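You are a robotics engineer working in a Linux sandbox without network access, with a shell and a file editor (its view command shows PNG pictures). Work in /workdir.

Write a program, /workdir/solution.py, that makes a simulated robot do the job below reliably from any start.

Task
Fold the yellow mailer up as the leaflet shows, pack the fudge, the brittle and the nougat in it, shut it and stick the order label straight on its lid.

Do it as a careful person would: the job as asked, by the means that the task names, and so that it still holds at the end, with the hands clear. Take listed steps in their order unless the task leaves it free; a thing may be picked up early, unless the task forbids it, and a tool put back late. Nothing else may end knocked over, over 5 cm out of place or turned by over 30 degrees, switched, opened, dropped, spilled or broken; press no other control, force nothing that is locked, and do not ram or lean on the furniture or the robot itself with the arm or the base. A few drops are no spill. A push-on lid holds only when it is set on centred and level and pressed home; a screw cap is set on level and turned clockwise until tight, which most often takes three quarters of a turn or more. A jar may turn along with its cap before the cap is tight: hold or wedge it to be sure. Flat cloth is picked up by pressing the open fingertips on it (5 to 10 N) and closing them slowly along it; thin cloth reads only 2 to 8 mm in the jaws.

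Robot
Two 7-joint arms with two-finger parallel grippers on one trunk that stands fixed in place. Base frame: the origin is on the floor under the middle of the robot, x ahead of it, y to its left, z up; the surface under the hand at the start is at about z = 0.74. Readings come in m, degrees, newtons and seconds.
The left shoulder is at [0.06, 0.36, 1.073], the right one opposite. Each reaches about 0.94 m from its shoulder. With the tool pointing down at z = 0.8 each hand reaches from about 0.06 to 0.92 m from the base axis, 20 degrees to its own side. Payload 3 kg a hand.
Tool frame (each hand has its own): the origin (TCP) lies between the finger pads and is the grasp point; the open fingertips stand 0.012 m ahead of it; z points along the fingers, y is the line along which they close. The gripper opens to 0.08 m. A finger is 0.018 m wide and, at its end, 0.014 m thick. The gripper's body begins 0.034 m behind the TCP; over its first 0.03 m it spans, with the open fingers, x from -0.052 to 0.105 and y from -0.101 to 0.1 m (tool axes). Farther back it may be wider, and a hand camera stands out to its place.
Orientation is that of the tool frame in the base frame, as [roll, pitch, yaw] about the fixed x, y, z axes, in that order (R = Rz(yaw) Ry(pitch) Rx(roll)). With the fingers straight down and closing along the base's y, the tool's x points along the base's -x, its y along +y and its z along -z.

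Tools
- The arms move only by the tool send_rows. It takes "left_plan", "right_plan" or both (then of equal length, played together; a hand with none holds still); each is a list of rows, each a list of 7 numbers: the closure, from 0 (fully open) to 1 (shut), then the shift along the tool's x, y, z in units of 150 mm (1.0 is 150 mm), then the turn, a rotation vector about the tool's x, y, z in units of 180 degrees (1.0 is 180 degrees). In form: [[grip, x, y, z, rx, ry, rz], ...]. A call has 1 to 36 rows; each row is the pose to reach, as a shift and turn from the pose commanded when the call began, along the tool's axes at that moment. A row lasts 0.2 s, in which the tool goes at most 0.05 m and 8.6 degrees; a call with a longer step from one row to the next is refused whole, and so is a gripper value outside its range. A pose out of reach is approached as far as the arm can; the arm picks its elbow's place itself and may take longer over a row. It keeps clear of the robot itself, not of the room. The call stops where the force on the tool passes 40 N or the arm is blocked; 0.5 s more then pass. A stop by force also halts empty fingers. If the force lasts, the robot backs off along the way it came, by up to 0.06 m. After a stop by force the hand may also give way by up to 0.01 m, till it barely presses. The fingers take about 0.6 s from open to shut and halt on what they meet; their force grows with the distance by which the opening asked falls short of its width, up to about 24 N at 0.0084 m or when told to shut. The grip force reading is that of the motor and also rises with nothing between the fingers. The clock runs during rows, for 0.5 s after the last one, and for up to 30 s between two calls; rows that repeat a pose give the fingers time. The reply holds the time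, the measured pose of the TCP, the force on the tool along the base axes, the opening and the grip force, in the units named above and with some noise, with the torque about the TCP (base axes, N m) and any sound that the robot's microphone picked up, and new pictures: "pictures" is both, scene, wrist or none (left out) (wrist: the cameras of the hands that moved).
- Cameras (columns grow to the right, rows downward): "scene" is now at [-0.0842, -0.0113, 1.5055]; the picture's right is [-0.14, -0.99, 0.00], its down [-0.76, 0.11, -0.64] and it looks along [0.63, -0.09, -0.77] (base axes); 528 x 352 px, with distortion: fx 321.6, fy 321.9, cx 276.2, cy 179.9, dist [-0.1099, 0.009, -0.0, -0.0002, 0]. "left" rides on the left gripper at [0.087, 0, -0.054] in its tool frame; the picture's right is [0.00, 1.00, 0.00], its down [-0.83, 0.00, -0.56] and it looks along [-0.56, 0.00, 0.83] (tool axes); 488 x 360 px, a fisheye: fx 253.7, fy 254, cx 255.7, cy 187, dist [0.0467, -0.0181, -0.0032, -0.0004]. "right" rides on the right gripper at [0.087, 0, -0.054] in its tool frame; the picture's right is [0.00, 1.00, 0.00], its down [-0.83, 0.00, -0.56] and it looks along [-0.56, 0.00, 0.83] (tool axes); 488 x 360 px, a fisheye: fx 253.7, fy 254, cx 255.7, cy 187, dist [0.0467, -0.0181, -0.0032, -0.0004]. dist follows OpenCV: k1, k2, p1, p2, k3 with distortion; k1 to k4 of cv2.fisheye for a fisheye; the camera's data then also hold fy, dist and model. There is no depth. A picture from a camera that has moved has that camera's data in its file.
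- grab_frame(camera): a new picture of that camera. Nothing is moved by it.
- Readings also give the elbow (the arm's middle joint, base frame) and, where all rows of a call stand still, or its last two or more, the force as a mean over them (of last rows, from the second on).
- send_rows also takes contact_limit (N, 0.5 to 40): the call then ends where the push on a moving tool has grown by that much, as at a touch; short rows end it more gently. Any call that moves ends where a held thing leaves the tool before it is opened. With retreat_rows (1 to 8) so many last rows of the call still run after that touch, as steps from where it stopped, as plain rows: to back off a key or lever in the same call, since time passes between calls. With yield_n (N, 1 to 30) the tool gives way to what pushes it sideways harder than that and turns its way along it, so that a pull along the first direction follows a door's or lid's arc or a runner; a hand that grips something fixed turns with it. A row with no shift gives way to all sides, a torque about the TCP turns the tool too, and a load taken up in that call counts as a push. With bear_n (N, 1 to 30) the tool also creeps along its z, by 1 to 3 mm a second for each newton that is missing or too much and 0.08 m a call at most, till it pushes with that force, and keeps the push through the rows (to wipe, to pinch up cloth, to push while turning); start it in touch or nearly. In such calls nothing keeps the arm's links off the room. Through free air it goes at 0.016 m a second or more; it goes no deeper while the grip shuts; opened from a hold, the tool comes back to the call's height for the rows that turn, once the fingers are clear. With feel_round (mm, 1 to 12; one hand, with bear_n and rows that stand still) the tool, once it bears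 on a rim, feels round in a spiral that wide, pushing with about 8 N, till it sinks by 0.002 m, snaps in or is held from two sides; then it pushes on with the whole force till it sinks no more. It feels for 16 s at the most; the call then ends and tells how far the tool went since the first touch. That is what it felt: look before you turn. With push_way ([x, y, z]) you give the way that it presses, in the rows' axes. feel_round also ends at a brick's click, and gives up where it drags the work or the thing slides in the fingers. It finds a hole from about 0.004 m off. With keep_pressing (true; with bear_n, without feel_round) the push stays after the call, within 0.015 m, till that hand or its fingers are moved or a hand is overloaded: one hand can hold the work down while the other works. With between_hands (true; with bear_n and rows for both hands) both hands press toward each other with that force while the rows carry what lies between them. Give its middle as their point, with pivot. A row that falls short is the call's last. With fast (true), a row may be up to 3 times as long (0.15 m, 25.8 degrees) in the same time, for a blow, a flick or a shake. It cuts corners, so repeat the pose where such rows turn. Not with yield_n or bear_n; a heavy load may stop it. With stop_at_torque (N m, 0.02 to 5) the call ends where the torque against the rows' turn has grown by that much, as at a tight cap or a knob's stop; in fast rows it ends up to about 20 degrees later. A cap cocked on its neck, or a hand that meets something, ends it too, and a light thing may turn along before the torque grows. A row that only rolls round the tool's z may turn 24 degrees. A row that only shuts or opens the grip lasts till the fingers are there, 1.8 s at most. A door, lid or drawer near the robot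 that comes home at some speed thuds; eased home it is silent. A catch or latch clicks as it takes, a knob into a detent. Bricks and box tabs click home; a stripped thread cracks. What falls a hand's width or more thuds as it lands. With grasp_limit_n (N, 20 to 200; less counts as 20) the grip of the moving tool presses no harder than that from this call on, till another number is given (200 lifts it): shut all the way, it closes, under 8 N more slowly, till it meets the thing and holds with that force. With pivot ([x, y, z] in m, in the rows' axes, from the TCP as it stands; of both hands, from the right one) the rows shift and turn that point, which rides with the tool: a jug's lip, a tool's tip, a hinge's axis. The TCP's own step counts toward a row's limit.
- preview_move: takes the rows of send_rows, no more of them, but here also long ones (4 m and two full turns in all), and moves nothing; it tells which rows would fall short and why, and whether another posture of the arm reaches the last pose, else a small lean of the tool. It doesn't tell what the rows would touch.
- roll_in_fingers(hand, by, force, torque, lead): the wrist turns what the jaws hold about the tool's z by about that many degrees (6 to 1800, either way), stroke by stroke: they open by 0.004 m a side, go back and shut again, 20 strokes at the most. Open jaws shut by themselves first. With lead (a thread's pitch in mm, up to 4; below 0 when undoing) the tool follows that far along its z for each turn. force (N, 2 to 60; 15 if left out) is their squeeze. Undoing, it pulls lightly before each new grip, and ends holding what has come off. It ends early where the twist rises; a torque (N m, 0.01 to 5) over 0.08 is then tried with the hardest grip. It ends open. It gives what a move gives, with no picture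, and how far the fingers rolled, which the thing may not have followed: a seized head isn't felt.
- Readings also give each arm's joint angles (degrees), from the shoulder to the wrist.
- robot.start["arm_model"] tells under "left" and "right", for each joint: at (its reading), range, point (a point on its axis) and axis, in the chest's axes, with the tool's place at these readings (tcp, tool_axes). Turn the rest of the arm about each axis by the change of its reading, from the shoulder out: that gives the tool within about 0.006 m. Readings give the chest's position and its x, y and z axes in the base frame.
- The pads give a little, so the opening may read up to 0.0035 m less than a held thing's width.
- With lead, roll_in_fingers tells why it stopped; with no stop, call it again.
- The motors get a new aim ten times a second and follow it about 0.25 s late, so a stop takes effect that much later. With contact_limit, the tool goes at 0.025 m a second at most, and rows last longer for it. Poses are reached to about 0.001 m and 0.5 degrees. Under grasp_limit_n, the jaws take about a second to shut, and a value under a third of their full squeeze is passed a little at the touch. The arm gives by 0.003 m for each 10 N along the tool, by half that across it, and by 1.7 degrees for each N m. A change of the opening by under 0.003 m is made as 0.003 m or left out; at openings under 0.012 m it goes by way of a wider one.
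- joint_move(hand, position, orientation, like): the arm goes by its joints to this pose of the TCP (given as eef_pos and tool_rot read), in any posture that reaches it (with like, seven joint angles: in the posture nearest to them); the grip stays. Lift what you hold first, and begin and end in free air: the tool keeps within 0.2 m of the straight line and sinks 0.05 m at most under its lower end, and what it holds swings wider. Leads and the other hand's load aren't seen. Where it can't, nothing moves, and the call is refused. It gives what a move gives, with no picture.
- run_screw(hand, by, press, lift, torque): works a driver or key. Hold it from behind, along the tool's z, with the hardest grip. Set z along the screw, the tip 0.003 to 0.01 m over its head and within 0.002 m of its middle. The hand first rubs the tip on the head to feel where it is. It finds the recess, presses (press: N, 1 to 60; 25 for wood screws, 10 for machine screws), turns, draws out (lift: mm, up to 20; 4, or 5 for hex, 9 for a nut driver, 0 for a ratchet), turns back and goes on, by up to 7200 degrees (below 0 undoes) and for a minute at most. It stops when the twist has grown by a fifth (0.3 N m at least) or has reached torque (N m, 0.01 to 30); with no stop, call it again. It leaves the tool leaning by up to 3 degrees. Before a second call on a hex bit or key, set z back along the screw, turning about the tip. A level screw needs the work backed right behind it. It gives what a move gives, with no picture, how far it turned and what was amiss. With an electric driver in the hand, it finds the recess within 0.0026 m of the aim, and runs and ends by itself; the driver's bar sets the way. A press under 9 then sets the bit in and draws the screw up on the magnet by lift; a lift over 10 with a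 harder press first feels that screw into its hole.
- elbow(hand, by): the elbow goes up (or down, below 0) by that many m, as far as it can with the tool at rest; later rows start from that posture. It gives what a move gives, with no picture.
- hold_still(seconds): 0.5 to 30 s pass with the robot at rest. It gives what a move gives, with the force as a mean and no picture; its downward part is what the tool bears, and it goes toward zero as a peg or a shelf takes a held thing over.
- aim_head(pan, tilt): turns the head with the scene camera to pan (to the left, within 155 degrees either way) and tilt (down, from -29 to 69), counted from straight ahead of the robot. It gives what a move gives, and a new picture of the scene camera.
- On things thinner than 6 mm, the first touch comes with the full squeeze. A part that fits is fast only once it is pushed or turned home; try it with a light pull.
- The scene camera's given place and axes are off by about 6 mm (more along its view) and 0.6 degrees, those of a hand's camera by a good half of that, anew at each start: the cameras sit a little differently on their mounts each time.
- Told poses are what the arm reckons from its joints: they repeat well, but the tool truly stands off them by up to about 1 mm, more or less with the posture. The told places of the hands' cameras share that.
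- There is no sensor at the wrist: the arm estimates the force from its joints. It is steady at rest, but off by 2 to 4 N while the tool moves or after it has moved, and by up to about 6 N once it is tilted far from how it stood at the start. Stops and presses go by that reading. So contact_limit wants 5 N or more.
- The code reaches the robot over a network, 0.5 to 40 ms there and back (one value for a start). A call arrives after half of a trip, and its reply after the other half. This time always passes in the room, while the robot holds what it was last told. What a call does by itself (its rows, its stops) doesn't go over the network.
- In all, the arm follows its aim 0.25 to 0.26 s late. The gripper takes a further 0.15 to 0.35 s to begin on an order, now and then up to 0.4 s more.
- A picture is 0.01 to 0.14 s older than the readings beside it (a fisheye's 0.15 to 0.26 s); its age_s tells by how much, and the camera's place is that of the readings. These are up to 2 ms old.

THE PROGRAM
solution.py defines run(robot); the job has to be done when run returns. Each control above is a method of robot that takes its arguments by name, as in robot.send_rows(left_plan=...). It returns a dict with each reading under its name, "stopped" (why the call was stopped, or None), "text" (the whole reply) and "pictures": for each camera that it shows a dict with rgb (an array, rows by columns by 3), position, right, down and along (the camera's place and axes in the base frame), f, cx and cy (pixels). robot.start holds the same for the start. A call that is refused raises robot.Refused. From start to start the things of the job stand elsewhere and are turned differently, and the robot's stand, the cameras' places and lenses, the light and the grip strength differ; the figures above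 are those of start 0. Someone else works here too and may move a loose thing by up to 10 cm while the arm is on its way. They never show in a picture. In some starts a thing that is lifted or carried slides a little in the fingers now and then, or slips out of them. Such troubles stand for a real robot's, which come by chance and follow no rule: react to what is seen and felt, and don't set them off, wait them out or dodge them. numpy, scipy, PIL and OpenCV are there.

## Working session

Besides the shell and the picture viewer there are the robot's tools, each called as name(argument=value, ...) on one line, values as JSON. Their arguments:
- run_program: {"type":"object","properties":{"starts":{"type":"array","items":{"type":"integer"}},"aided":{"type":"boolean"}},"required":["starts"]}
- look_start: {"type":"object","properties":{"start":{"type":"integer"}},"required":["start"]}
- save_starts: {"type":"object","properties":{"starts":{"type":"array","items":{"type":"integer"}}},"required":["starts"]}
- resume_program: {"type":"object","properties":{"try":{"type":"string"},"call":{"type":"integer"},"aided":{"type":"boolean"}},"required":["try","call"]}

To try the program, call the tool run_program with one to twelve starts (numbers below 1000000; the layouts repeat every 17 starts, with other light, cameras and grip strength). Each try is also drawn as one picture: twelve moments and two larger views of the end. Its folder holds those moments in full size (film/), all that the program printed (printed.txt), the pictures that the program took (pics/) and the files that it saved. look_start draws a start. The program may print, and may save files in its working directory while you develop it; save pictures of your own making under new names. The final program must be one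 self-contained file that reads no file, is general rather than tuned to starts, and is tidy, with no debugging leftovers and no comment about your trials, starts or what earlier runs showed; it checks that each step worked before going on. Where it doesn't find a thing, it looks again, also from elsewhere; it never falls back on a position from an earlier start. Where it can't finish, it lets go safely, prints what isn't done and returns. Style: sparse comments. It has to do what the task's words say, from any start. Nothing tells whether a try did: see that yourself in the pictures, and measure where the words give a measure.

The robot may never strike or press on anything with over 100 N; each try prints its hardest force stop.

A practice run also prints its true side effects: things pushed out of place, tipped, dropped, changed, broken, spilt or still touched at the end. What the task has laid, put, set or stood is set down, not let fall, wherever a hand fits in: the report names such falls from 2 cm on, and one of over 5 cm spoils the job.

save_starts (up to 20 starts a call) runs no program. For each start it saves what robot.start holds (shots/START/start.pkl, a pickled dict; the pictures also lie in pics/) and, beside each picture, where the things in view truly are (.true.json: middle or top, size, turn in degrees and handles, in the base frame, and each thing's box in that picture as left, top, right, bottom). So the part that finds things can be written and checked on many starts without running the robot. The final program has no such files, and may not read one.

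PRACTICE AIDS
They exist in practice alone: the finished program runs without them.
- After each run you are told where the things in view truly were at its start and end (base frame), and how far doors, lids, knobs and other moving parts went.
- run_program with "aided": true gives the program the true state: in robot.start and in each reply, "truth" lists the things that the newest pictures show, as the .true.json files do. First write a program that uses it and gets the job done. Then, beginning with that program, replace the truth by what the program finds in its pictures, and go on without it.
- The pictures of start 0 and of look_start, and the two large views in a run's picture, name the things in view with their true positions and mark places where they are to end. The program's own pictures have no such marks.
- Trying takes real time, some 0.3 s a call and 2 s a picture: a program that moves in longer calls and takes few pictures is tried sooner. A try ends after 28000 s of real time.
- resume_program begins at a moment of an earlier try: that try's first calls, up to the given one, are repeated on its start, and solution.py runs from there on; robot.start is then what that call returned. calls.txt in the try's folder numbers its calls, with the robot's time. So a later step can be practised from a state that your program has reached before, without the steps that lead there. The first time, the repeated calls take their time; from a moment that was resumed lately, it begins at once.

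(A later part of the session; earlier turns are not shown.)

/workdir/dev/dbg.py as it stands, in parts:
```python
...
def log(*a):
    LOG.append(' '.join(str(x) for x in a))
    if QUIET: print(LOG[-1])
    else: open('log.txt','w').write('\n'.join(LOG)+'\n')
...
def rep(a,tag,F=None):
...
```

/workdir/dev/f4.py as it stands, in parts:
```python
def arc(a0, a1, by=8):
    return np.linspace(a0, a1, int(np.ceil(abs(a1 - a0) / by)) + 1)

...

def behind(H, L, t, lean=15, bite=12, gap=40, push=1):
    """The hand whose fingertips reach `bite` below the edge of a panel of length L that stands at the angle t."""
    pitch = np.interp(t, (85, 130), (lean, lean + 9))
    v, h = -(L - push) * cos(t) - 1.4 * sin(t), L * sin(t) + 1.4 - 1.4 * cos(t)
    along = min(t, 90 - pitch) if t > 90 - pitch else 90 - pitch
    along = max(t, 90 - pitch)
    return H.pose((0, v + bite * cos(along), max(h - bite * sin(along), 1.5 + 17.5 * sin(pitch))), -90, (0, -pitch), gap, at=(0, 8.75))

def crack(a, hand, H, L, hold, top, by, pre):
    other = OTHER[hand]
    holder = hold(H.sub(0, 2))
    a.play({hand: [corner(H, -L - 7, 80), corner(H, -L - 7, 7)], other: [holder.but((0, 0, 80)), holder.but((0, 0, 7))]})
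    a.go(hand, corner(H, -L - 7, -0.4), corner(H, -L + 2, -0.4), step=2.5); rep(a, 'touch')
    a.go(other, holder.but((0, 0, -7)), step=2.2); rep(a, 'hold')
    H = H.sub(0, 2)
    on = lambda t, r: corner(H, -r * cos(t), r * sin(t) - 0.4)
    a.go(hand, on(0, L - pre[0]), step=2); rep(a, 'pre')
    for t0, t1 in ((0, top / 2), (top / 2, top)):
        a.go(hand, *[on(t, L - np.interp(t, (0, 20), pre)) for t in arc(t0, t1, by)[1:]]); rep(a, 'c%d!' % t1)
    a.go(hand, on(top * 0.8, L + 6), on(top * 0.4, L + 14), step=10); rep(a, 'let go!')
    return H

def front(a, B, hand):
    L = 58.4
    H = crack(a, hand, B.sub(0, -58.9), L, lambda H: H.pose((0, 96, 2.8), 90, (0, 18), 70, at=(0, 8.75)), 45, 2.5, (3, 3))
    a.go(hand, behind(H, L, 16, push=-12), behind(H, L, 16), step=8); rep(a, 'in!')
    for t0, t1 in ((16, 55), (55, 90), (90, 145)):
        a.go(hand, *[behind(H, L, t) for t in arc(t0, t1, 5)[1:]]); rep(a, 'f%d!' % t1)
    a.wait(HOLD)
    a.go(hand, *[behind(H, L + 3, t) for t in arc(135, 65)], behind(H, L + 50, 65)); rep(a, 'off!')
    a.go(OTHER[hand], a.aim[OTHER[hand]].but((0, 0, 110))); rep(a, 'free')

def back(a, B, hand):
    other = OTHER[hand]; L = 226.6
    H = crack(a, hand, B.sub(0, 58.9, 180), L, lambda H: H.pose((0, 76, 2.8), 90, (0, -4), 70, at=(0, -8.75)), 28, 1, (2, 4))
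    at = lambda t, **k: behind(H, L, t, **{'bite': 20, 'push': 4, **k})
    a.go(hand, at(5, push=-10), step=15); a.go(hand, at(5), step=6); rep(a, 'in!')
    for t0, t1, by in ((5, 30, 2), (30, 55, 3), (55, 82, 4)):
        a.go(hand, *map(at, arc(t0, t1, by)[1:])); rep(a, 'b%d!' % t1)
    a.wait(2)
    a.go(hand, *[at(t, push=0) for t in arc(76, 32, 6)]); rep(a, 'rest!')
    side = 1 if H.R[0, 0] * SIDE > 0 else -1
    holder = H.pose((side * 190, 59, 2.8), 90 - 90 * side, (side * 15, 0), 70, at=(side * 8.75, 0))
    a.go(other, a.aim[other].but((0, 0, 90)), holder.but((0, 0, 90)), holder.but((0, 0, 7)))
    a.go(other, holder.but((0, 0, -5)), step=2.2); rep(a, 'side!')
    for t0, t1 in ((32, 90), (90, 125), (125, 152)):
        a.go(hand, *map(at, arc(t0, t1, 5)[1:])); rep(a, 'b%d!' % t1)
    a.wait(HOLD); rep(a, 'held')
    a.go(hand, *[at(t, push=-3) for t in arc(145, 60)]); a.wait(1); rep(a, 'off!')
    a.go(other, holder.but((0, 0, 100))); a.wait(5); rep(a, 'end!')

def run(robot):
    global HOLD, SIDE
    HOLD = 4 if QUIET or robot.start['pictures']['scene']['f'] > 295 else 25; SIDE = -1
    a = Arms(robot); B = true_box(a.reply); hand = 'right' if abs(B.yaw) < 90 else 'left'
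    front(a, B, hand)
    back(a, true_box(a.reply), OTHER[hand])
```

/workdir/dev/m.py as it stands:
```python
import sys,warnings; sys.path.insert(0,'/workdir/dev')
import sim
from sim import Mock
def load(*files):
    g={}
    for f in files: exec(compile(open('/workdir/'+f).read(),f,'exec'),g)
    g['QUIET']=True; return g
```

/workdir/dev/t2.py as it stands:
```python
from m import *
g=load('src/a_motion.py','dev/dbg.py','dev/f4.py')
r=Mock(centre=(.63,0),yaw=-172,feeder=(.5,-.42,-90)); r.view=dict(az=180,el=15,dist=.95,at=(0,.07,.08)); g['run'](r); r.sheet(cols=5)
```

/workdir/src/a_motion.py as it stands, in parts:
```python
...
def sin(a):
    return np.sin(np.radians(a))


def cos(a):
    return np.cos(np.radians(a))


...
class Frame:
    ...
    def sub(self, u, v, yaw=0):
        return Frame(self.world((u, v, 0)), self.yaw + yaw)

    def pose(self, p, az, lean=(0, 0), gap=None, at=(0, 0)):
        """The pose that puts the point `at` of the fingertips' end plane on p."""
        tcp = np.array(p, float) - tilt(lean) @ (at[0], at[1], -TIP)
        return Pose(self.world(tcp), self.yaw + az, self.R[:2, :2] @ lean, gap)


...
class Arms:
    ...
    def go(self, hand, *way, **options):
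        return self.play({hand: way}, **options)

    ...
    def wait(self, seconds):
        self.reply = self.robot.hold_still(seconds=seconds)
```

```bash
cd /workdir; python - <<'E'
s=open('dev/f4.py').read()
s=s.replace("for t0, t1 in ((0, top / 2), (top / 2, top)):","for t0, t1 in ((0, top / 4), (top / 4, top / 2), (top / 2, top * .75), (top * .75, top)):")
s=s.replace("28, 1, (2, 4))","84, 1.3, (2, 4.5))").replace("a.go(hand, on(top * 0.8, L + 6), on(top * 0.4, L + 14), step=10)","a.wait(1); a.go(hand, on(top * 0.9, L - 2), on(top * 0.8, L + 2), *[on(t, L + 14) for t in arc(top * 0.7, top * 0.4)], step=15)")
i=s.index("    a.go(hand, at(5, push=-10)"); j=s.index("    side = 1 if")
s=s[:i]+s[j:]
s=s.replace("    for t0, t1 in ((32, 90),","    a.go(hand, at(28, push=-20), at(28), step=15); rep(a, 'in!')\n    for t0, t1 in ((28, 60), (60, 90),").replace("(125, 152)","(125, 155)")
open('dev/f4.py','w').write(s)
E
cat src/a_motion.py dev/dbg.py dev/f4.py > solution.py; cd dev; python t2.py | cut -c1-250 | sed -E 's/ g[0-9.]+\/[0-9]+//g; s/ [LR]\[[^]]*\]//g' | tail -19
```

```text
off! 32.7 fw=81 [632,-15,741 y-172.0 t0]  F[0.0,0.0,0.0] F[0.0,0.1,0.4]   GAP 15 box/box
free 33.8 fw=81 [632,-15,741 y-172.0 t0]  F[0.0,0.0,0.0] F[0.0,0.0,0.0]  
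touch 38.0 fw=81 [632,-13,742 y-172.0 t0]  F[0.0,0.0,0.0] F[-0.0,0.9,0.9]  R.tipa>table:3.4 R.tipb>table:2.5
hold 39.9 fw=81 [632,-13,742 y-172.0 t0]  F[0.0,-0.1,19.9] F[-0.0,0.8,1.0]  R.tipa>table:1.0 R.tipb>table:0.4
pre 40.6 fw=80 [632,-13,742 y-172.0 t0]  F[-0.0,-0.1,21.4] F[0.0,5.2,-0.1]  R.tipa>table:0.7 R.tipb>table:1.0
c21! 43.2 fw=80 [632,-12,741 y-172.0 t0]  F[0.0,0.0,0.0] F[0.0,0.0,0.0] force L.tipa>floor:30.1 R.tipb>tuck flap:10.2
c42! 47.1 fw=80 [632,-12,742 y-172.0 t0]  F[-0.0,-0.0,0.1] F[0.0,0.0,0.0]  
c63! 51.0 fw=80 [632,-12,742 y-172.0 t0]  F[0.0,0.0,0.0]  
c84! 54.9 fw=80 [632,-12,742 y-172.0 t0]  F[0.0,-0.0,0.2]   GAP 26 arm5/box
let go! 59.8 fw=80 [632,-12,742 y-172.0 t0]  F[-0.0,-0.0,0.1] F[0.0,0.0,0.0]  
side! 65.4 fw=80 [632,-12,742 y-172.0 t0]  F[-0.1,0.0,12.1] F[0.0,0.0,0.0]  
in! 67.3 fw=80 [632,-12,742 y-172.0 t0]  F[-0.1,-0.0,12.1] F[0.0,0.0,0.0]  
b60! 69.2 fw=80 [632,-12,742 y-172.0 t0]  F[-0.2,-0.0,12.1] F[0.0,0.0,0.0]  
b90! 70.9 fw=80 [632,-12,742 y-172.0 t0]  F[-0.2,-0.0,12.1]  
b125! 72.8 fw=80 [632,-12,742 y-172.0 t0]  F[-0.1,-0.0,12.1] F[0.0,0.0,0.0]  
b155! 74.5 fw=80 [632,-12,742 y-172.0 t0]  F[-0.2,-0.0,12.0] F[0.0,0.0,0.0]  
held 78.5 fw=80 [632,-12,742 y-172.0 t0]  F[-0.2,-0.0,12.0] F[0.0,0.0,0.0]  
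off! 82.4 fw=80 [632,-12,742 y-172.0 t0]  F[-0.3,-0.1,12.1] F[0.0,0.0,0.0]  
end! 88.5 fw=80 [632,-12,742 y-172.0 t0]  F[0.0,0.0,0.0] F[0.0,0.0,0.0]  
```

run_program(starts=[9,43], aided=true)

```text
start 9: the program ran to its end; ended at 95 s after 39 calls; force stops 2, the hardest at 40 N; side effects: none; picture: runs/029_start9/film.png
truly, at the start (base frame, m): yellow mailer middle [0.629, -0.001, 0.741], turned -172.0 degrees; fudge middle [0.499, 0.239, 0.748], turned 129.0 degrees; yellow mailer inside top [0.629, -0.005, 0.743], turned -172.0 degrees; brittle middle [0.656, 0.316, 0.748], turned -70.0 degrees; nougat middle [0.496, 0.387, 0.748], turned 102.0 degrees; order label middle [0.46, -0.359, 0.815], turned -112.0 degrees; yellow mailer right back ear middle [0.522, -0.105, 0.741], turned to 0.0 degrees (shut 90.0, open 0.0); yellow mailer right lid wing middle [0.547, -0.192, 0.741], turned to 0.0 degrees (shut 90.0, open 0.0); yellow mailer right outer wall middle [0.502, -0.02, 0.741], turned to -0.0 degrees (shut 90.0, open 0.0); yellow mailer back wall middle [0.642, -0.089, 0.741], turned to -0.0 degrees (shut 90.0, open 0.0); yellow mailer right wall top middle [0.469, -0.025, 0.741], turned to 0.0 degrees (shut 90.0, open 0.0); yellow mailer right inner wall middle [0.437, -0.029, 0.741], turned to 0.0 degrees (shut 90.0, open 0.0); yellow mailer lid middle [0.654, -0.175, 0.741], turned to -0.0 degrees (shut 90.0, open 0.0); yellow mailer right front ear middle [0.496, 0.068, 0.741], turned to -0.0 degrees (shut 90.0, open 0.0); yellow mailer tuck flap middle [0.666, -0.257, 0.741], turned to -0.0 degrees (shut 90.0, open 0.0); yellow mailer front wall middle [0.616, 0.086, 0.741], turned to 0.0 degrees (shut 90.0,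 open 0.0)
truly, at the end (base frame, m): yellow mailer middle [0.628, 0.001, 0.742], turned -172.0 degrees; fudge middle [0.499, 0.239, 0.748], turned 129.0 degrees; yellow mailer inside top [0.629, -0.003, 0.743], turned -172.0 degrees; brittle middle [0.656, 0.316, 0.748], turned -70.0 degrees; nougat middle [0.496, 0.387, 0.748], turned 102.0 degrees; order label middle [0.46, -0.36, 0.815], turned -112.0 degrees; yellow mailer right inner wall middle [0.437, -0.027, 0.742], turned to 0.1 degrees (shut 90.0, open 0.0); yellow mailer right wall top middle [0.469, -0.022, 0.742], turned to -0.1 degrees (shut 90.0, open 0.0); yellow mailer right outer wall middle [0.502, -0.017, 0.742], turned to 0.0 degrees (shut 90.0, open 0.0); yellow mailer right back ear middle [0.521, -0.102, 0.743], turned to -0.0 degrees (shut 90.0, open 0.0); yellow mailer right front ear middle [0.496, 0.07, 0.742], turned to 0.1 degrees (shut 90.0, open 0.0); yellow mailer lid middle [0.654, -0.171, 0.755], turned to 5.4 degrees (shut 90.0, open 0.0); yellow mailer tuck flap middle [0.666, -0.253, 0.768], turned to 0.7 degrees (shut 90.0, open 0.0); yellow mailer right lid wing middle [0.546, -0.188, 0.755], turned to -0.0 degrees (shut 90.0, open 0.0); yellow mailer left lid wing middle [0.762, -0.157, 0.755], turned to -0.0 degrees (shut 90.0, open 0.0); yellow mailer back wall middle [0.641, -0.086, 0.743], turned to 3.8 degrees (shut 90.0, open 0.0)
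truly, parts that move: yellow mailer right back ear turns from 90 (shut) to 0 (open) degrees: 0 at the start, 0 to 0 on the way, -0 at the end; yellow mailer right lid wing turns from 90 (shut) to 0 (open) degrees: 0 at the start, 0 to 0 on the way, -0 at the end; yellow mailer right outer wall turns from 90 (shut) to 0 (open) degrees: -0 at the start, -0 to -0 on the way, 0 at the end; yellow mailer back wall turns from 90 (shut) to 0 (open) degrees: -0 at the start, -0 to 11 on the way, 3.8 at the end; yellow mailer right wall top turns from 90 (shut) to 0 (open) degrees: 0 at the start, -0.1 to 0 on the way, -0.1 at the end; yellow mailer right inner wall turns from 90 (shut) to 0 (open) degrees: 0 at the start, 0 to 0.1 on the way, 0.1 at the end; yellow mailer lid turns from 90 (shut) to 0 (open) degrees: -0 at the start, -0 to 12.3 on the way, 5.4 at the end; yellow mailer right front ear turns from 90 (shut) to 0 (open) degrees: -0 at the start, -0 to 0.2 on the way, 0.1 at the end

start 43: the program ran to its end; ended at 136 s after 39 calls; force stops 0; side effects: none; picture: runs/029_start43/film.png
truly, at the start (base frame, m): yellow mailer middle [0.629, -0.001, 0.741], turned -172.0 degrees; fudge middle [0.499, 0.239, 0.748], turned 129.0 degrees; yellow mailer inside top [0.629, -0.005, 0.743], turned -172.0 degrees; brittle middle [0.656, 0.316, 0.748], turned -70.0 degrees; nougat middle [0.496, 0.387, 0.748], turned 102.0 degrees; order label middle [0.46, -0.359, 0.815], turned -112.0 degrees; yellow mailer lid middle [0.654, -0.175, 0.741], turned to -0.0 degrees (shut 90.0, open 0.0); yellow mailer right lid wing middle [0.547, -0.192, 0.741], turned to 0.0 degrees (shut 90.0, open 0.0); yellow mailer back wall middle [0.642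, -0.089, 0.741], turned to -0.0 degrees (shut 90.0, open 0.0); yellow mailer right back ear middle [0.522, -0.105, 0.741], turned to 0.0 degrees (shut 90.0, open 0.0); yellow mailer tuck flap middle [0.666, -0.257, 0.741], turned to -0.0 degrees (shut 90.0, open 0.0); yellow mailer front wall middle [0.616, 0.086, 0.741], turned to 0.0 degrees (shut 90.0, open 0.0); yellow mailer left lid wing middle [0.762, -0.16, 0.741], turned to 0.0 degrees (shut 90.0, open 0.0); yellow mailer right outer wall middle [0.502, -0.02, 0.741], turned to -0.0 degrees (shut 90.0, open 0.0); label feeder middle [0.5, -0.376, 0.777], turned -112.0 degrees; yellow mailer left back ear middle [0.761, -0.069, 0.741], turned to 0.0 degrees (shut 90.0, open 0.0)
truly, at the end (base frame, m): yellow mailer middle [0.629, 0.0, 0.742], turned -172.0 degrees; fudge middle [0.499, 0.239, 0.748], turned 129.0 degrees; yellow mailer inside top [0.63, -0.004, 0.743], turned -172.0 degrees; brittle middle [0.656, 0.316, 0.748], turned -70.0 degrees; nougat middle [0.496, 0.387, 0.748], turned 102.0 degrees; order label middle [0.46, -0.359, 0.815], turned -112.0 degrees; yellow mailer right inner wall middle [0.438, -0.028, 0.742], turned to 0.0 degrees (shut 90.0, open 0.0); yellow mailer right wall top middle [0.47, -0.023, 0.742], turned to -0.1 degrees (shut 90.0, open 0.0); yellow mailer right outer wall middle [0.503, -0.019, 0.742], turned to 0.0 degrees (shut 90.0, open 0.0); yellow mailer right front ear middle [0.497, 0.069, 0.742], turned to -0.0 degrees (shut 90.0, open 0.0); yellow mailer right back ear middle [0.522, -0.104, 0.744], turned to 0.0 degrees (shut 90.0, open 0.0); yellow mailer tuck flap middle [0.667, -0.252, 0.776], turned to 0.8 degrees (shut 90.0, open 0.0); yellow mailer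 lid middle [0.655, -0.172, 0.758], turned to 7.5 degrees (shut 90.0, open 0.0); yellow mailer right lid wing middle [0.547, -0.189, 0.759], turned to -0.0 degrees (shut 90.0, open 0.0); yellow mailer left lid wing middle [0.762, -0.157, 0.759], turned to -0.0 degrees (shut 90.0, open 0.0); yellow mailer back wall middle [0.642, -0.087, 0.744], turned to 4.7 degrees (shut 90.0, open 0.0)
truly, parts that move: yellow mailer lid turns from 90 (shut) to 0 (open) degrees: -0 at the start, -0 to 27.3 on the way, 7.5 at the end; yellow mailer right lid wing turns from 90 (shut) to 0 (open) degrees: 0 at the start, 0 to 0 on the way, -0 at the end; yellow mailer back wall turns from 90 (shut) to 0 (open) degrees: -0 at the start, -0 to 20.6 on the way, 4.7 at the end; yellow mailer right back ear turns from 90 (shut) to 0 (open) degrees: 0 at the start, 0 to 0 on the way, 0 at the end; yellow mailer tuck flap turns from 90 (shut) to 0 (open) degrees: -0 at the start, -0 to 5 on the way, 0.8 at the end; yellow mailer front wall turns from 90 (shut) to 0 (open) degrees: 0 at the start, 0 to 0 on the way, 0 at the end; yellow mailer left lid wing turns from 90 (shut) to 0 (open) degrees: 0 at the start, 0 to 0 on the way, -0 at the end; yellow mailer right outer wall turns from 90 (shut) to 0 (open) degrees: -0 at the start, -0 to -0 on the way, 0 at the end
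```

```bash
cd /workdir; cat > lg <<'E'
#!/bin/bash
# lg START [p]: log of the latest run on that start (p: with hand positions)
d=$(ls -d /workdir/runs/*_start$1 | tail -1); echo $d
if [ "$2" = p ]; then cut -c1-230 $d/log.txt; else sed -E 's/ g[0-9.]+\/[0-9]+//g; s/ ([LR])\[[^]]*\] F/ \1/g' $d/log.txt | cut -c1-200; fi
E
./lg 9; ./lg 43
```

```text
/workdir/runs/029_start9
touch 5.6  [629,-1,741 y-172.0 t0]  L[-0.1,-1.0,1.3] R[-0.6,-0.7,-1.1]  
hold 7.5  [629,-1,741 y-172.0 t0]  L[-0.1,-0.8,0.6] R[3.4,1.8,14.9]  
pre 8.4  [629,-1,741 y-172.0 t0]  L[-0.4,-1.1,1.0] R[3.5,1.8,14.9]  
c11! 9.9  [629,-1,741 y-172.0 t0]  L[-1.5,-0.5,0.0] R[3.3,1.9,14.7]  
c22! 11.4  [629,-1,741 y-172.0 t0]  L[-1.6,-0.8,-0.2] R[3.2,2.0,14.5]  
c33! 12.9  [629,-1,741 y-172.0 t0]  L[-2.9,0.7,0.9] R[3.3,1.9,14.7]  
c45! 14.4  [629,-1,741 y-172.0 t0]  L[-0.6,-0.3,0.6] R[3.5,1.9,15.2]  
let go! 17.5  [629,-1,741 y-172.0 t0]  L[-1.6,-0.3,-0.2] R[3.7,2.2,15.5]  
in! 19.4  [629,-1,741 y-172.0 t0]  L[-2.6,-1.1,-0.6] R[3.4,1.3,15.2]  
f55! 21.5  [629,-1,741 y-172.0 t0]  L[-3.5,-1.2,0.7] R[3.2,1.6,14.7]  
f90! 23.4  [629,-1,741 y-172.0 t0]  L[-1.8,-1.5,-1.4] R[3.4,1.8,15.0]  
f145! 26.1  [629,-1,741 y-172.0 t0]  L[-2.7,0.3,0.9] R[3.1,1.3,15.2]  
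off! 33.5  [629,-1,741 y-172.0 t0]  L[-3.4,-1.7,0.2] R[2.1,2.0,13.6]  
free 34.8  [628,-1,742 y-172.0 t0]  L[-2.3,-1.8,-0.1] R[-1.1,0.2,-0.7]  
touch 40.2  [628,2,742 y-172.0 t0]  L[-0.7,-0.8,0.5] R[-0.3,0.5,-1.5]  
hold 43.1  [628,2,741 y-172.0 t0]  L[1.3,-4.4,13.0] R[-0.5,1.0,-1.5]  
pre 43.8  [628,2,741 y-172.0 t0]  L[1.0,-4.4,12.8] R[-0.4,3.8,-1.6]  
c21! 47.7 tf=3.9 bw=11 l=12 [628,2,741 y-172.0 t0]  L[-0.3,-4.1,12.5] R[-2.4,4.5,-1.3]  
c42! 51.7 bw=2.4 tf=0.7 l=4.0 [628,2,742 y-172.0 t0]  L[-1.0,-0.8,0.7] R[-0.8,0.9,1.7] stopped in row 17 (left hand): the force on the tool passed  
c63! 55.6 bw=2.4 [628,2,742 y-172.0 t0]  L[-1.2,-0.6,0.6]  
c84! 59.5 bw=4.0 [628,2,742 y-172.0 t0]  L[-1.3,-0.5,0.6]  
let go! 65.0 bw=3.7 tf=0.7 l=5 [629,2,741 y-172.0 t0]  L[-1.1,-1.6,0.9] R[-1.2,-0.1,1.9]  
side! 70.6 tf=0.7 l=5 [629,2,742 y-172.0 t0]  L[-0.3,-4.2,13.4] R[-0.4,1.8,0.5]  
in! 72.5 tf=0.7 l=5 bw=3.8 [629,1,742 y-172.0 t0]  L[-0.2,-3.5,13.5] R[0.2,0.7,-0.5]  
b60! 74.5 l=5 tf=0.7 bw=3.8 [629,1,742 y-172.0 t0]  L[0.0,-4.9,14.5] R[-0.4,0.8,-0.5]  
b90! 76.2 bw=3.8 l=5 [629,1,742 y-172.0 t0]  L[-0.6,-3.6,13.2]  
b125! 78.2 bw=3.8 [629,1,742 y-172.0 t0]  L[0.0,-4.0,14.2] R[0.4,0.2,0.0]  
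b155! 79.9 bw=3.8 [629,1,742 y-172.0 t0]  L[-0.4,-3.5,13.0] R[-1.8,0.3,0.9]  
held 84.4 bw=3.8 [629,1,742 y-172.0 t0]  L[-0.5,-4.0,13.4] R[-2.0,0.6,0.5]  
off! 88.8 l=5 tf=0.7 bw=3.8 [629,1,742 y-172.0 t0]  L[-0.5,-4.0,13.3] R[0.8,0.5,0.0]  
end! 95.4 l=5 tf=0.7 bw=3.8 [628,1,742 y-172.0 t0]  L[-1.7,-0.1,-0.6] R[-0.3,0.7,-0.3]  
/workdir/runs/029_start43
touch 5.7  [629,-1,741 y-172.0 t0]  L[0.8,0.8,0.7] R[-0.4,1.8,-0.7]  
hold 7.6  [629,-1,741 y-172.0 t0]  L[0.1,1.0,-0.6] R[5.3,4.0,16.1]  
pre 8.5  [629,-1,741 y-172.0 t0]  L[0.3,0.1,0.4] R[5.4,3.7,15.8]  
c11! 10.1  [629,-1,741 y-172.0 t0]  L[-0.0,0.7,-1.3] R[5.3,3.8,15.5]  
c22! 11.6  [629,-1,741 y-172.0 t0]  L[0.8,0.5,-0.9] R[5.3,3.8,16.1]  
c33! 13.1  [629,-1,741 y-172.0 t0]  L[0.6,-1.0,-0.5] R[4.8,3.5,15.0]  
c45! 14.7  [629,-1,741 y-172.0 t0]  L[0.7,-0.2,-1.5] R[5.2,3.7,15.9]  
let go! 17.7  [629,-1,741 y-172.0 t0]  L[0.8,1.0,-0.3] R[5.2,3.9,15.9]  
in! 19.7  [629,-1,741 y-172.0 t0]  L[1.3,-0.9,-0.4] R[4.5,3.3,15.5]  
f55! 21.8  [629,-1,741 y-172.0 t0]  L[0.9,-0.9,-0.5] R[4.5,3.3,15.2]  
f90! 23.7  [629,-1,741 y-172.0 t0]  L[1.3,-1.0,-0.9] R[4.6,4.0,15.4]  
f145! 26.5  [629,-1,741 y-172.0 t0]  L[1.2,-2.0,-0.3] R[4.9,3.3,16.4]  
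off! 54.9  [629,-1,741 y-172.0 t0]  L[0.3,-1.3,-0.3] R[3.1,3.4,14.2]  
free 56.1  [629,-1,741 y-172.0 t0]  L[1.7,0.5,-0.6] R[-1.8,0.3,0.6]  
touch 60.3  [629,0,742 y-172.0 t0]  L[0.3,0.3,0.4] R[-0.9,4.9,2.6]  
hold 62.3  [629,0,741 y-172.0 t0]  L[3.6,-3.0,13.1] R[-1.9,5.0,1.8]  
pre 63.0  [629,0,741 y-172.0 t0]  L[3.5,-2.9,13.2] R[-1.8,7.4,2.0]  
c21! 66.9 tf=4.3 bw=10 l=13 [629,0,741 y-172.0 t0]  L[3.4,-3.0,13.2] R[-1.1,7.4,-0.3]  
c42! 70.9 tf=5 bw=21 l=27 [629,0,741 y-172.0 t0]  L[2.8,-2.1,12.6] R[-1.3,4.0,-3.7]  
c63! 74.8 bw=4.3 [629,0,741 y-171.0 t0]  L[3.4,-2.9,13.4]  
c84! 78.7 bw=4.3 [629,0,741 y-171.0 t0]  L[3.3,-2.7,13.4]  
let go! 84.2 tf=0.8 bw=4.3 l=7 [629,0,741 y-171.0 t0]  L[3.4,-3.1,13.5] R[-1.8,0.1,1.3]  
side! 89.9 tf=0.8 l=7 [629,0,742 y-171.0 t0]  L[2.4,-1.6,11.9] R[-2.0,1.3,0.8]  
in! 91.8 tf=0.8 l=7 bw=4.7 [629,0,742 y-171.0 t0]  L[2.3,-0.8,11.6] R[-1.8,1.5,0.5]  
b60! 93.7 l=7 tf=0.8 bw=4.7 [629,0,742 y-171.0 t0]  L[1.9,-0.7,10.9] R[-1.2,1.9,-2.3]  
b90! 95.5 bw=4.7 l=7 [629,0,742 y-171.0 t0]  L[2.4,-0.9,11.7]  
b125! 97.4 bw=4.7 [629,0,742 y-171.0 t0]  L[2.6,-0.7,11.3] R[0.3,2.5,0.7]  
b155! 99.3 bw=4.7 [629,0,742 y-171.0 t0]  L[2.1,-1.5,11.7] R[-2.6,0.5,0.7]  
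held 124.8 bw=4.7 [629,0,742 y-171.0 t0]  L[2.2,-1.4,11.7] R[-2.5,0.7,0.9]  
off! 129.3 tf=0.8 l=8 [629,0,742 y-171.0 t0]  L[2.3,-1.6,11.7] R[-2.3,0.3,0.8]  
end! 135.9 tf=0.8 l=8 bw=4.7 [629,0,742 y-172.0 t0]  L[0.8,-0.0,0.6] R[-2.2,0.5,0.6]  
```

```bash
cd /workdir; python - <<'E'
s=open('dev/f4.py').read()
i=s.index("def behind"); j=s.index("def crack")
s=s[:i]+'''def behind(H, L, t, lean=15, bite=12, gap=40, push=1):
    """The hand whose fingertips reach `bite` past the edge of a panel of length L that stands at the angle t."""
    v, h = -(L - push) * cos(t) - 1.4 * sin(t), L * sin(t) + 1.4 - 1.4 * cos(t)
    pitch = min(np.interp(t, (85, 130), (lean, 24)), 15 + 0.45 * max(h - bite, 0))
    along = max(t, 90 - pitch)
    bite = min(bite, (h - 1.5 - 17.5 * sin(pitch)) / sin(along))
    return H.pose((0, v + bite * cos(along), h - bite * sin(along)), -90, (0, -pitch), gap, at=(0, 8.75))

'''+s[j:]
s=s.replace("B.sub(0, -58.9)","B.sub(-25, -58.9)").replace("84, 1.3, (2, 4.5))","36, 1.3, (2, 3))")
s=s.replace("((0, top / 4), (top / 4, top / 2), (top / 2, top * .75), (top * .75, top))","((0, top / 2), (top / 2, top))")
i=s.index("    at = lambda t, **k"); j=s.index("    side = 1 if")
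s=s[:i]+'''    at = lambda t, **k: behind(H, L, t, **{'bite': 22, 'push': VAR[1], 'lean': VAR[0], **k})
    a.go(hand, at(4, push=-10), step=15); a.go(hand, at(4), step=6); rep(a, 'in!')
    for t0, t1, by in ((4, 30, 2), (30, 45, 3), (45, 60, 3), (60, 84, 4)):
        a.go(hand, *map(at, arc(t0, t1, by)[1:])); rep(a, 'b%d!' % t1)
    a.wait(2)
    a.go(hand, *[at(t, push=-2) for t in arc(76, 26, 6)]); rep(a, 'rest!')
'''+s[j:]
s=s.replace("a.go(hand, at(28, push=-20), at(28), step=15); rep(a, 'in!')\n    ","").replace("((28, 60)","((26, 60)")
s=s.replace("global HOLD, SIDE","global HOLD, SIDE, VAR").replace("; SIDE = -1","; SIDE = -1; VAR = (35, 2) if HOLD == 4 else (25, 1)")
open('dev/f4.py','w').write(s)
E
cat src/a_motion.py dev/dbg.py dev/f4.py > solution.py; cd dev; python t2.py | cut -c1-250 | sed -E 's/ g[0-9.]+\/[0-9]+//g; s/ [LR]\[[^]]*\]//g' | tail -19
```

```text
hold 38.5 fw=82 [630,-1,742 y-172.0 t0]  F[0.0,-0.1,17.1] F[-0.0,0.5,0.5]  R.tipa>table:0.2 R.tipb>table:0.5
pre 39.2 fw=82 [630,-1,742 y-172.0 t0]  F[-0.0,-0.1,17.0] F[0.0,4.8,0.5]  R.tipb>table:0.6
c18! 42.5 fw=82 bw=7 l=12 tf=6 [630,-0,742 y-172.0 t0]  F[-0.0,-0.3,17.0] F[0.0,4.6,1.0]  
c36! 45.8 fw=82 bw=19 l=21 tf=6 [630,-0,742 y-172.0 t0]  F[-0.0,-0.4,17.1] F[0.1,1.7,0.4]  
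let go! 48.9 fw=82 bw=1.5 l=3.5 [630,-0,742 y-172.0 t0]  F[-0.0,-0.4,17.0] F[0.0,0.0,0.0]  
in! 51.3 fw=82 bw=1.1 l=4.4 tf=-0.7 [630,-0,741 y-172.0 t0]  F[-0.0,-0.5,16.9] F[0.0,3.8,0.3]  
b30! 54.4 fw=82 bw=16 l=17 tf=4.5 [630,1,742 y-172.1 t0]  F[-0.1,-1.6,17.1] F[0.0,0.8,-0.3]  L.tipa>floor:14.4 R.diaga>tuck flap:1.4 R.diagb>tuck flap:0.4
b45! 55.9 fw=82 bw=28 l=21 tf=6 [630,1,742 y-172.1 t0]  F[-0.1,-1.6,17.1] F[0.1,0.9,-0.2]  R.diaga>tuck flap:0.9 R.diagb>tuck flap:0.2
b60! 57.4 fw=82 bw=42 l=23 tf=4.3 [630,1,742 y-172.1 t0]  F[-0.0,-1.6,17.1] F[0.1,1.2,0.2]  R.diaga>tuck flap:0.1 R.diagb>tuck flap:0.0
b84! 59.1 fw=82 bw=69 l=19 tf=2.8 [630,1,742 y-172.1 t0]  F[-0.1,-1.6,17.0]  
rest! 63.6 fw=82 bw=29 l=6 [630,1,742 y-172.1 t0]  F[-0.0,-1.6,17.1] F[0.0,0.0,0.0]  R.diaga>tuck flap:0.2
side! 69.2 fw=81 bw=29 l=6 [630,1,742 y-172.1 t0]  F[-0.0,0.0,12.2] F[0.0,0.0,0.0]  
b60! 71.1 fw=81 bw=52 l=12 tf=1.1 [630,1,741 y-172.1 t0]  F[-0.0,-0.0,12.1] F[0.1,0.3,-0.0]  R.diaga>tuck flap:0.2
b90! 72.8 fw=81 bw=79 l=15 tf=1.7 [630,1,741 y-172.1 t0]  F[-0.0,-0.1,12.1]  
b125! 74.7 fw=81 bw=112 l=17 tf=2.1 [630,1,741 y-172.0 t0]  F[-0.0,-0.1,12.0] F[0.0,0.4,0.3]  
b155! 76.4 fw=81 bw=138 l=24 tf=1.7 [630,1,742 y-172.0 t0]  F[0.0,0.1,12.3] F[-0.6,0.6,0.9]  
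held 80.4 fw=82 bw=138 l=24 tf=1.7 lbe=-0.5 rbe=-0.5 [630,1,742 y-172.0 t0]  F[0.1,0.2,12.0] F[-0.1,-0.3,1.0]  
off! 84.3 fw=82 bw=79 l=8 [630,1,742 y-172.0 t0]  F[0.1,0.1,12.1] F[0.0,0.0,0.0]  L.tipa>right inner wall:8.1
end! 90.4 fw=81 bw=79 l=8 [630,1,742 y-172.0 t0]  F[0.0,0.0,0.0] F[0.0,0.0,0.0]  
```

run_program(starts=[9,43], aided=true)

```text
start 9: the program ran to its end; ended at 95 s after 42 calls; force stops 0; side effects: none; picture: runs/030_start9/film.png
truly, at the start (base frame, m): yellow mailer middle [0.629, -0.001, 0.741], turned -172.0 degrees; fudge middle [0.499, 0.239, 0.748], turned 129.0 degrees; yellow mailer inside top [0.629, -0.005, 0.743], turned -172.0 degrees; brittle middle [0.656, 0.316, 0.748], turned -70.0 degrees; nougat middle [0.496, 0.387, 0.748], turned 102.0 degrees; order label middle [0.46, -0.359, 0.815], turned -112.0 degrees; yellow mailer right back ear middle [0.522, -0.105, 0.741], turned to 0.0 degrees (shut 90.0, open 0.0); yellow mailer right lid wing middle [0.547, -0.192, 0.741], turned to 0.0 degrees (shut 90.0, open 0.0); yellow mailer right outer wall middle [0.502, -0.02, 0.741], turned to -0.0 degrees (shut 90.0, open 0.0); yellow mailer back wall middle [0.642, -0.089, 0.741], turned to -0.0 degrees (shut 90.0, open 0.0); yellow mailer right wall top middle [0.469, -0.025, 0.741], turned to 0.0 degrees (shut 90.0, open 0.0); yellow mailer right inner wall middle [0.437, -0.029, 0.741], turned to 0.0 degrees (shut 90.0, open 0.0); yellow mailer lid middle [0.654, -0.175, 0.741], turned to -0.0 degrees (shut 90.0, open 0.0); yellow mailer right front ear middle [0.496, 0.068, 0.741], turned to -0.0 degrees (shut 90.0, open 0.0); yellow mailer tuck flap middle [0.666, -0.257, 0.741], turned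 to -0.0 degrees (shut 90.0, open 0.0); yellow mailer front wall middle [0.616, 0.086, 0.741], turned to 0.0 degrees (shut 90.0, open 0.0)
truly, at the end (base frame, m): yellow mailer middle [0.631, -0.003, 0.742], turned -172.0 degrees; fudge middle [0.499, 0.239, 0.748], turned 129.0 degrees; yellow mailer inside top [0.631, -0.007, 0.743], turned -172.0 degrees; brittle middle [0.656, 0.316, 0.748], turned -70.0 degrees; nougat middle [0.496, 0.387, 0.748], turned 102.0 degrees; order label middle [0.459, -0.36, 0.815], turned -112.0 degrees; yellow mailer right lid wing middle [0.534, -0.091, 0.858], turned to 0.0 degrees (shut 90.0, open 0.0); yellow mailer tuck flap middle [0.642, -0.076, 0.94], turned to 1.4 degrees (shut 90.0, open 0.0); yellow mailer right inner wall middle [0.44, -0.031, 0.741], turned to 0.1 degrees (shut 90.0, open 0.0); yellow mailer right wall top middle [0.472, -0.026, 0.742], turned to -0.1 degrees (shut 90.0, open 0.0); yellow mailer lid middle [0.641, -0.075, 0.857], turned to 11.3 degrees (shut 90.0, open 0.0); yellow mailer right front ear middle [0.501, 0.044, 0.769], turned to -1.0 degrees (shut 90.0, open 0.0); yellow mailer right back ear middle [0.521, -0.085, 0.769], turned to -1.1 degrees (shut 90.0, open 0.0); yellow mailer right outer wall middle [0.504, -0.022, 0.742], turned to 0.0 degrees (shut 90.0, open 0.0); yellow mailer left lid wing middle [0.749, -0.059, 0.858], turned to 0.0 degrees (shut 90.0, open 0.0); yellow mailer back wall middle [0.64, -0.068, 0.77], turned to 77.4 degrees (shut 90.0, open 0.0)
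truly, parts that move: yellow mailer right back ear turns from 90 (shut) to 0 (open) degrees: 0 at the start, -3.9 to 0 on the way, -1.1 at the end; yellow mailer right lid wing turns from 90 (shut) to 0 (open) degrees: 0 at the start, 0 to 0 on the way, 0 at the end; yellow mailer right outer wall turns from 90 (shut) to 0 (open) degrees: -0 at the start, -0 to 0.9 on the way, 0 at the end; yellow mailer back wall turns from 90 (shut) to 0 (open) degrees: -0 at the start, -0 to 77.7 on the way, 77.4 at the end; yellow mailer right wall top turns from 90 (shut) to 0 (open) degrees: 0 at the start, -0.1 to 0 on the way, -0.1 at the end; yellow mailer right inner wall turns from 90 (shut) to 0 (open) degrees: 0 at the start, 0 to 0.1 on the way, 0.1 at the end; yellow mailer lid turns from 90 (shut) to 0 (open) degrees: -0 at the start, -0 to 25.7 on the way, 11.3 at the end; yellow mailer right front ear turns from 90 (shut) to 0 (open) degrees: -0 at the start, -5.5 to -0 on the way, -1 at the end

start 43: the program ran to its end; ended at 139 s after 42 calls; force stops 0; side effects: none; picture: runs/030_start43/film.png
truly, at the start (base frame, m): yellow mailer middle [0.629, -0.001, 0.741], turned -172.0 degrees; fudge middle [0.499, 0.239, 0.748], turned 129.0 degrees; yellow mailer inside top [0.629, -0.005, 0.743], turned -172.0 degrees; brittle middle [0.656, 0.316, 0.748], turned -70.0 degrees; nougat middle [0.496, 0.387, 0.748], turned 102.0 degrees; order label middle [0.46, -0.359, 0.815], turned -112.0 degrees; yellow mailer lid middle [0.654, -0.175, 0.741], turned to -0.0 degrees (shut 90.0, open 0.0); yellow mailer right lid wing middle [0.547, -0.192, 0.741], turned to 0.0 degrees (shut 90.0, open 0.0); yellow mailer back wall middle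 [0.642, -0.089, 0.741], turned to -0.0 degrees (shut 90.0, open 0.0); yellow mailer right back ear middle [0.522, -0.105, 0.741], turned to 0.0 degrees (shut 90.0, open 0.0); yellow mailer tuck flap middle [0.666, -0.257, 0.741], turned to -0.0 degrees (shut 90.0, open 0.0); yellow mailer front wall middle [0.616, 0.086, 0.741], turned to 0.0 degrees (shut 90.0, open 0.0); yellow mailer left lid wing middle [0.762, -0.16, 0.741], turned to 0.0 degrees (shut 90.0, open 0.0); yellow mailer right outer wall middle [0.502, -0.02, 0.741], turned to -0.0 degrees (shut 90.0, open 0.0); label feeder middle [0.5, -0.376, 0.777], turned -112.0 degrees; yellow mailer left back ear middle [0.761, -0.069, 0.741], turned to 0.0 degrees (shut 90.0, open 0.0)
truly, at the end (base frame, m): yellow mailer middle [0.631, -0.003, 0.741], turned -172.0 degrees; fudge middle [0.499, 0.239, 0.748], turned 129.0 degrees; yellow mailer inside top [0.631, -0.007, 0.743], turned -172.0 degrees; brittle middle [0.656, 0.316, 0.748], turned -70.0 degrees; nougat middle [0.496, 0.387, 0.748], turned 102.0 degrees; order label middle [0.46, -0.36, 0.815], turned -112.0 degrees; yellow mailer right lid wing middle [0.533, -0.083, 0.858], turned to -0.0 degrees (shut 90.0, open 0.0); yellow mailer right inner wall middle [0.44, -0.031, 0.742], turned to 0.1 degrees (shut 90.0, open 0.0); yellow mailer right wall top middle [0.471, -0.026, 0.742], turned to -0.1 degrees (shut 90.0, open 0.0); yellow mailer tuck flap middle [0.639, -0.061, 0.94], turned to 1.4 degrees (shut 90.0, open 0.0); yellow mailer right front ear middle [0.502, 0.042, 0.769], turned to -0.8 degrees (shut 90.0, open 0.0); yellow mailer right back ear middle [0.52, -0.084, 0.769], turned to -1.2 degrees (shut 90.0, open 0.0); yellow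 mailer right outer wall middle [0.504, -0.022, 0.742], turned to 0.0 degrees (shut 90.0, open 0.0); yellow mailer lid middle [0.64, -0.067, 0.857], turned to 12.7 degrees (shut 90.0, open 0.0); yellow mailer left lid wing middle [0.748, -0.051, 0.858], turned to -0.0 degrees (shut 90.0, open 0.0); yellow mailer back wall middle [0.64, -0.066, 0.771], turned to 80.8 degrees (shut 90.0, open 0.0)
truly, parts that move: yellow mailer lid turns from 90 (shut) to 0 (open) degrees: -0 at the start, -0 to 27.1 on the way, 12.7 at the end; yellow mailer right lid wing turns from 90 (shut) to 0 (open) degrees: 0 at the start, 0 to 0 on the way, -0 at the end; yellow mailer back wall turns from 90 (shut) to 0 (open) degrees: -0 at the start, -0 to 80.8 on the way, 80.8 at the end; yellow mailer right back ear turns from 90 (shut) to 0 (open) degrees: 0 at the start, -3.1 to 0.1 on the way, -1.2 at the end; yellow mailer tuck flap turns from 90 (shut) to 0 (open) degrees: -0 at the start, -0 to 5.2 on the way, 1.4 at the end; yellow mailer front wall turns from 90 (shut) to 0 (open) degrees: 0 at the start, 0 to 138.4 on the way, 82.3 at the end; yellow mailer left lid wing turns from 90 (shut) to 0 (open) degrees: 0 at the start, 0 to 0 on the way, -0 at the end; yellow mailer right outer wall turns from 90 (shut) to 0 (open) degrees: -0 at the start, -0 to 0.9 on the way, 0 at the end
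```

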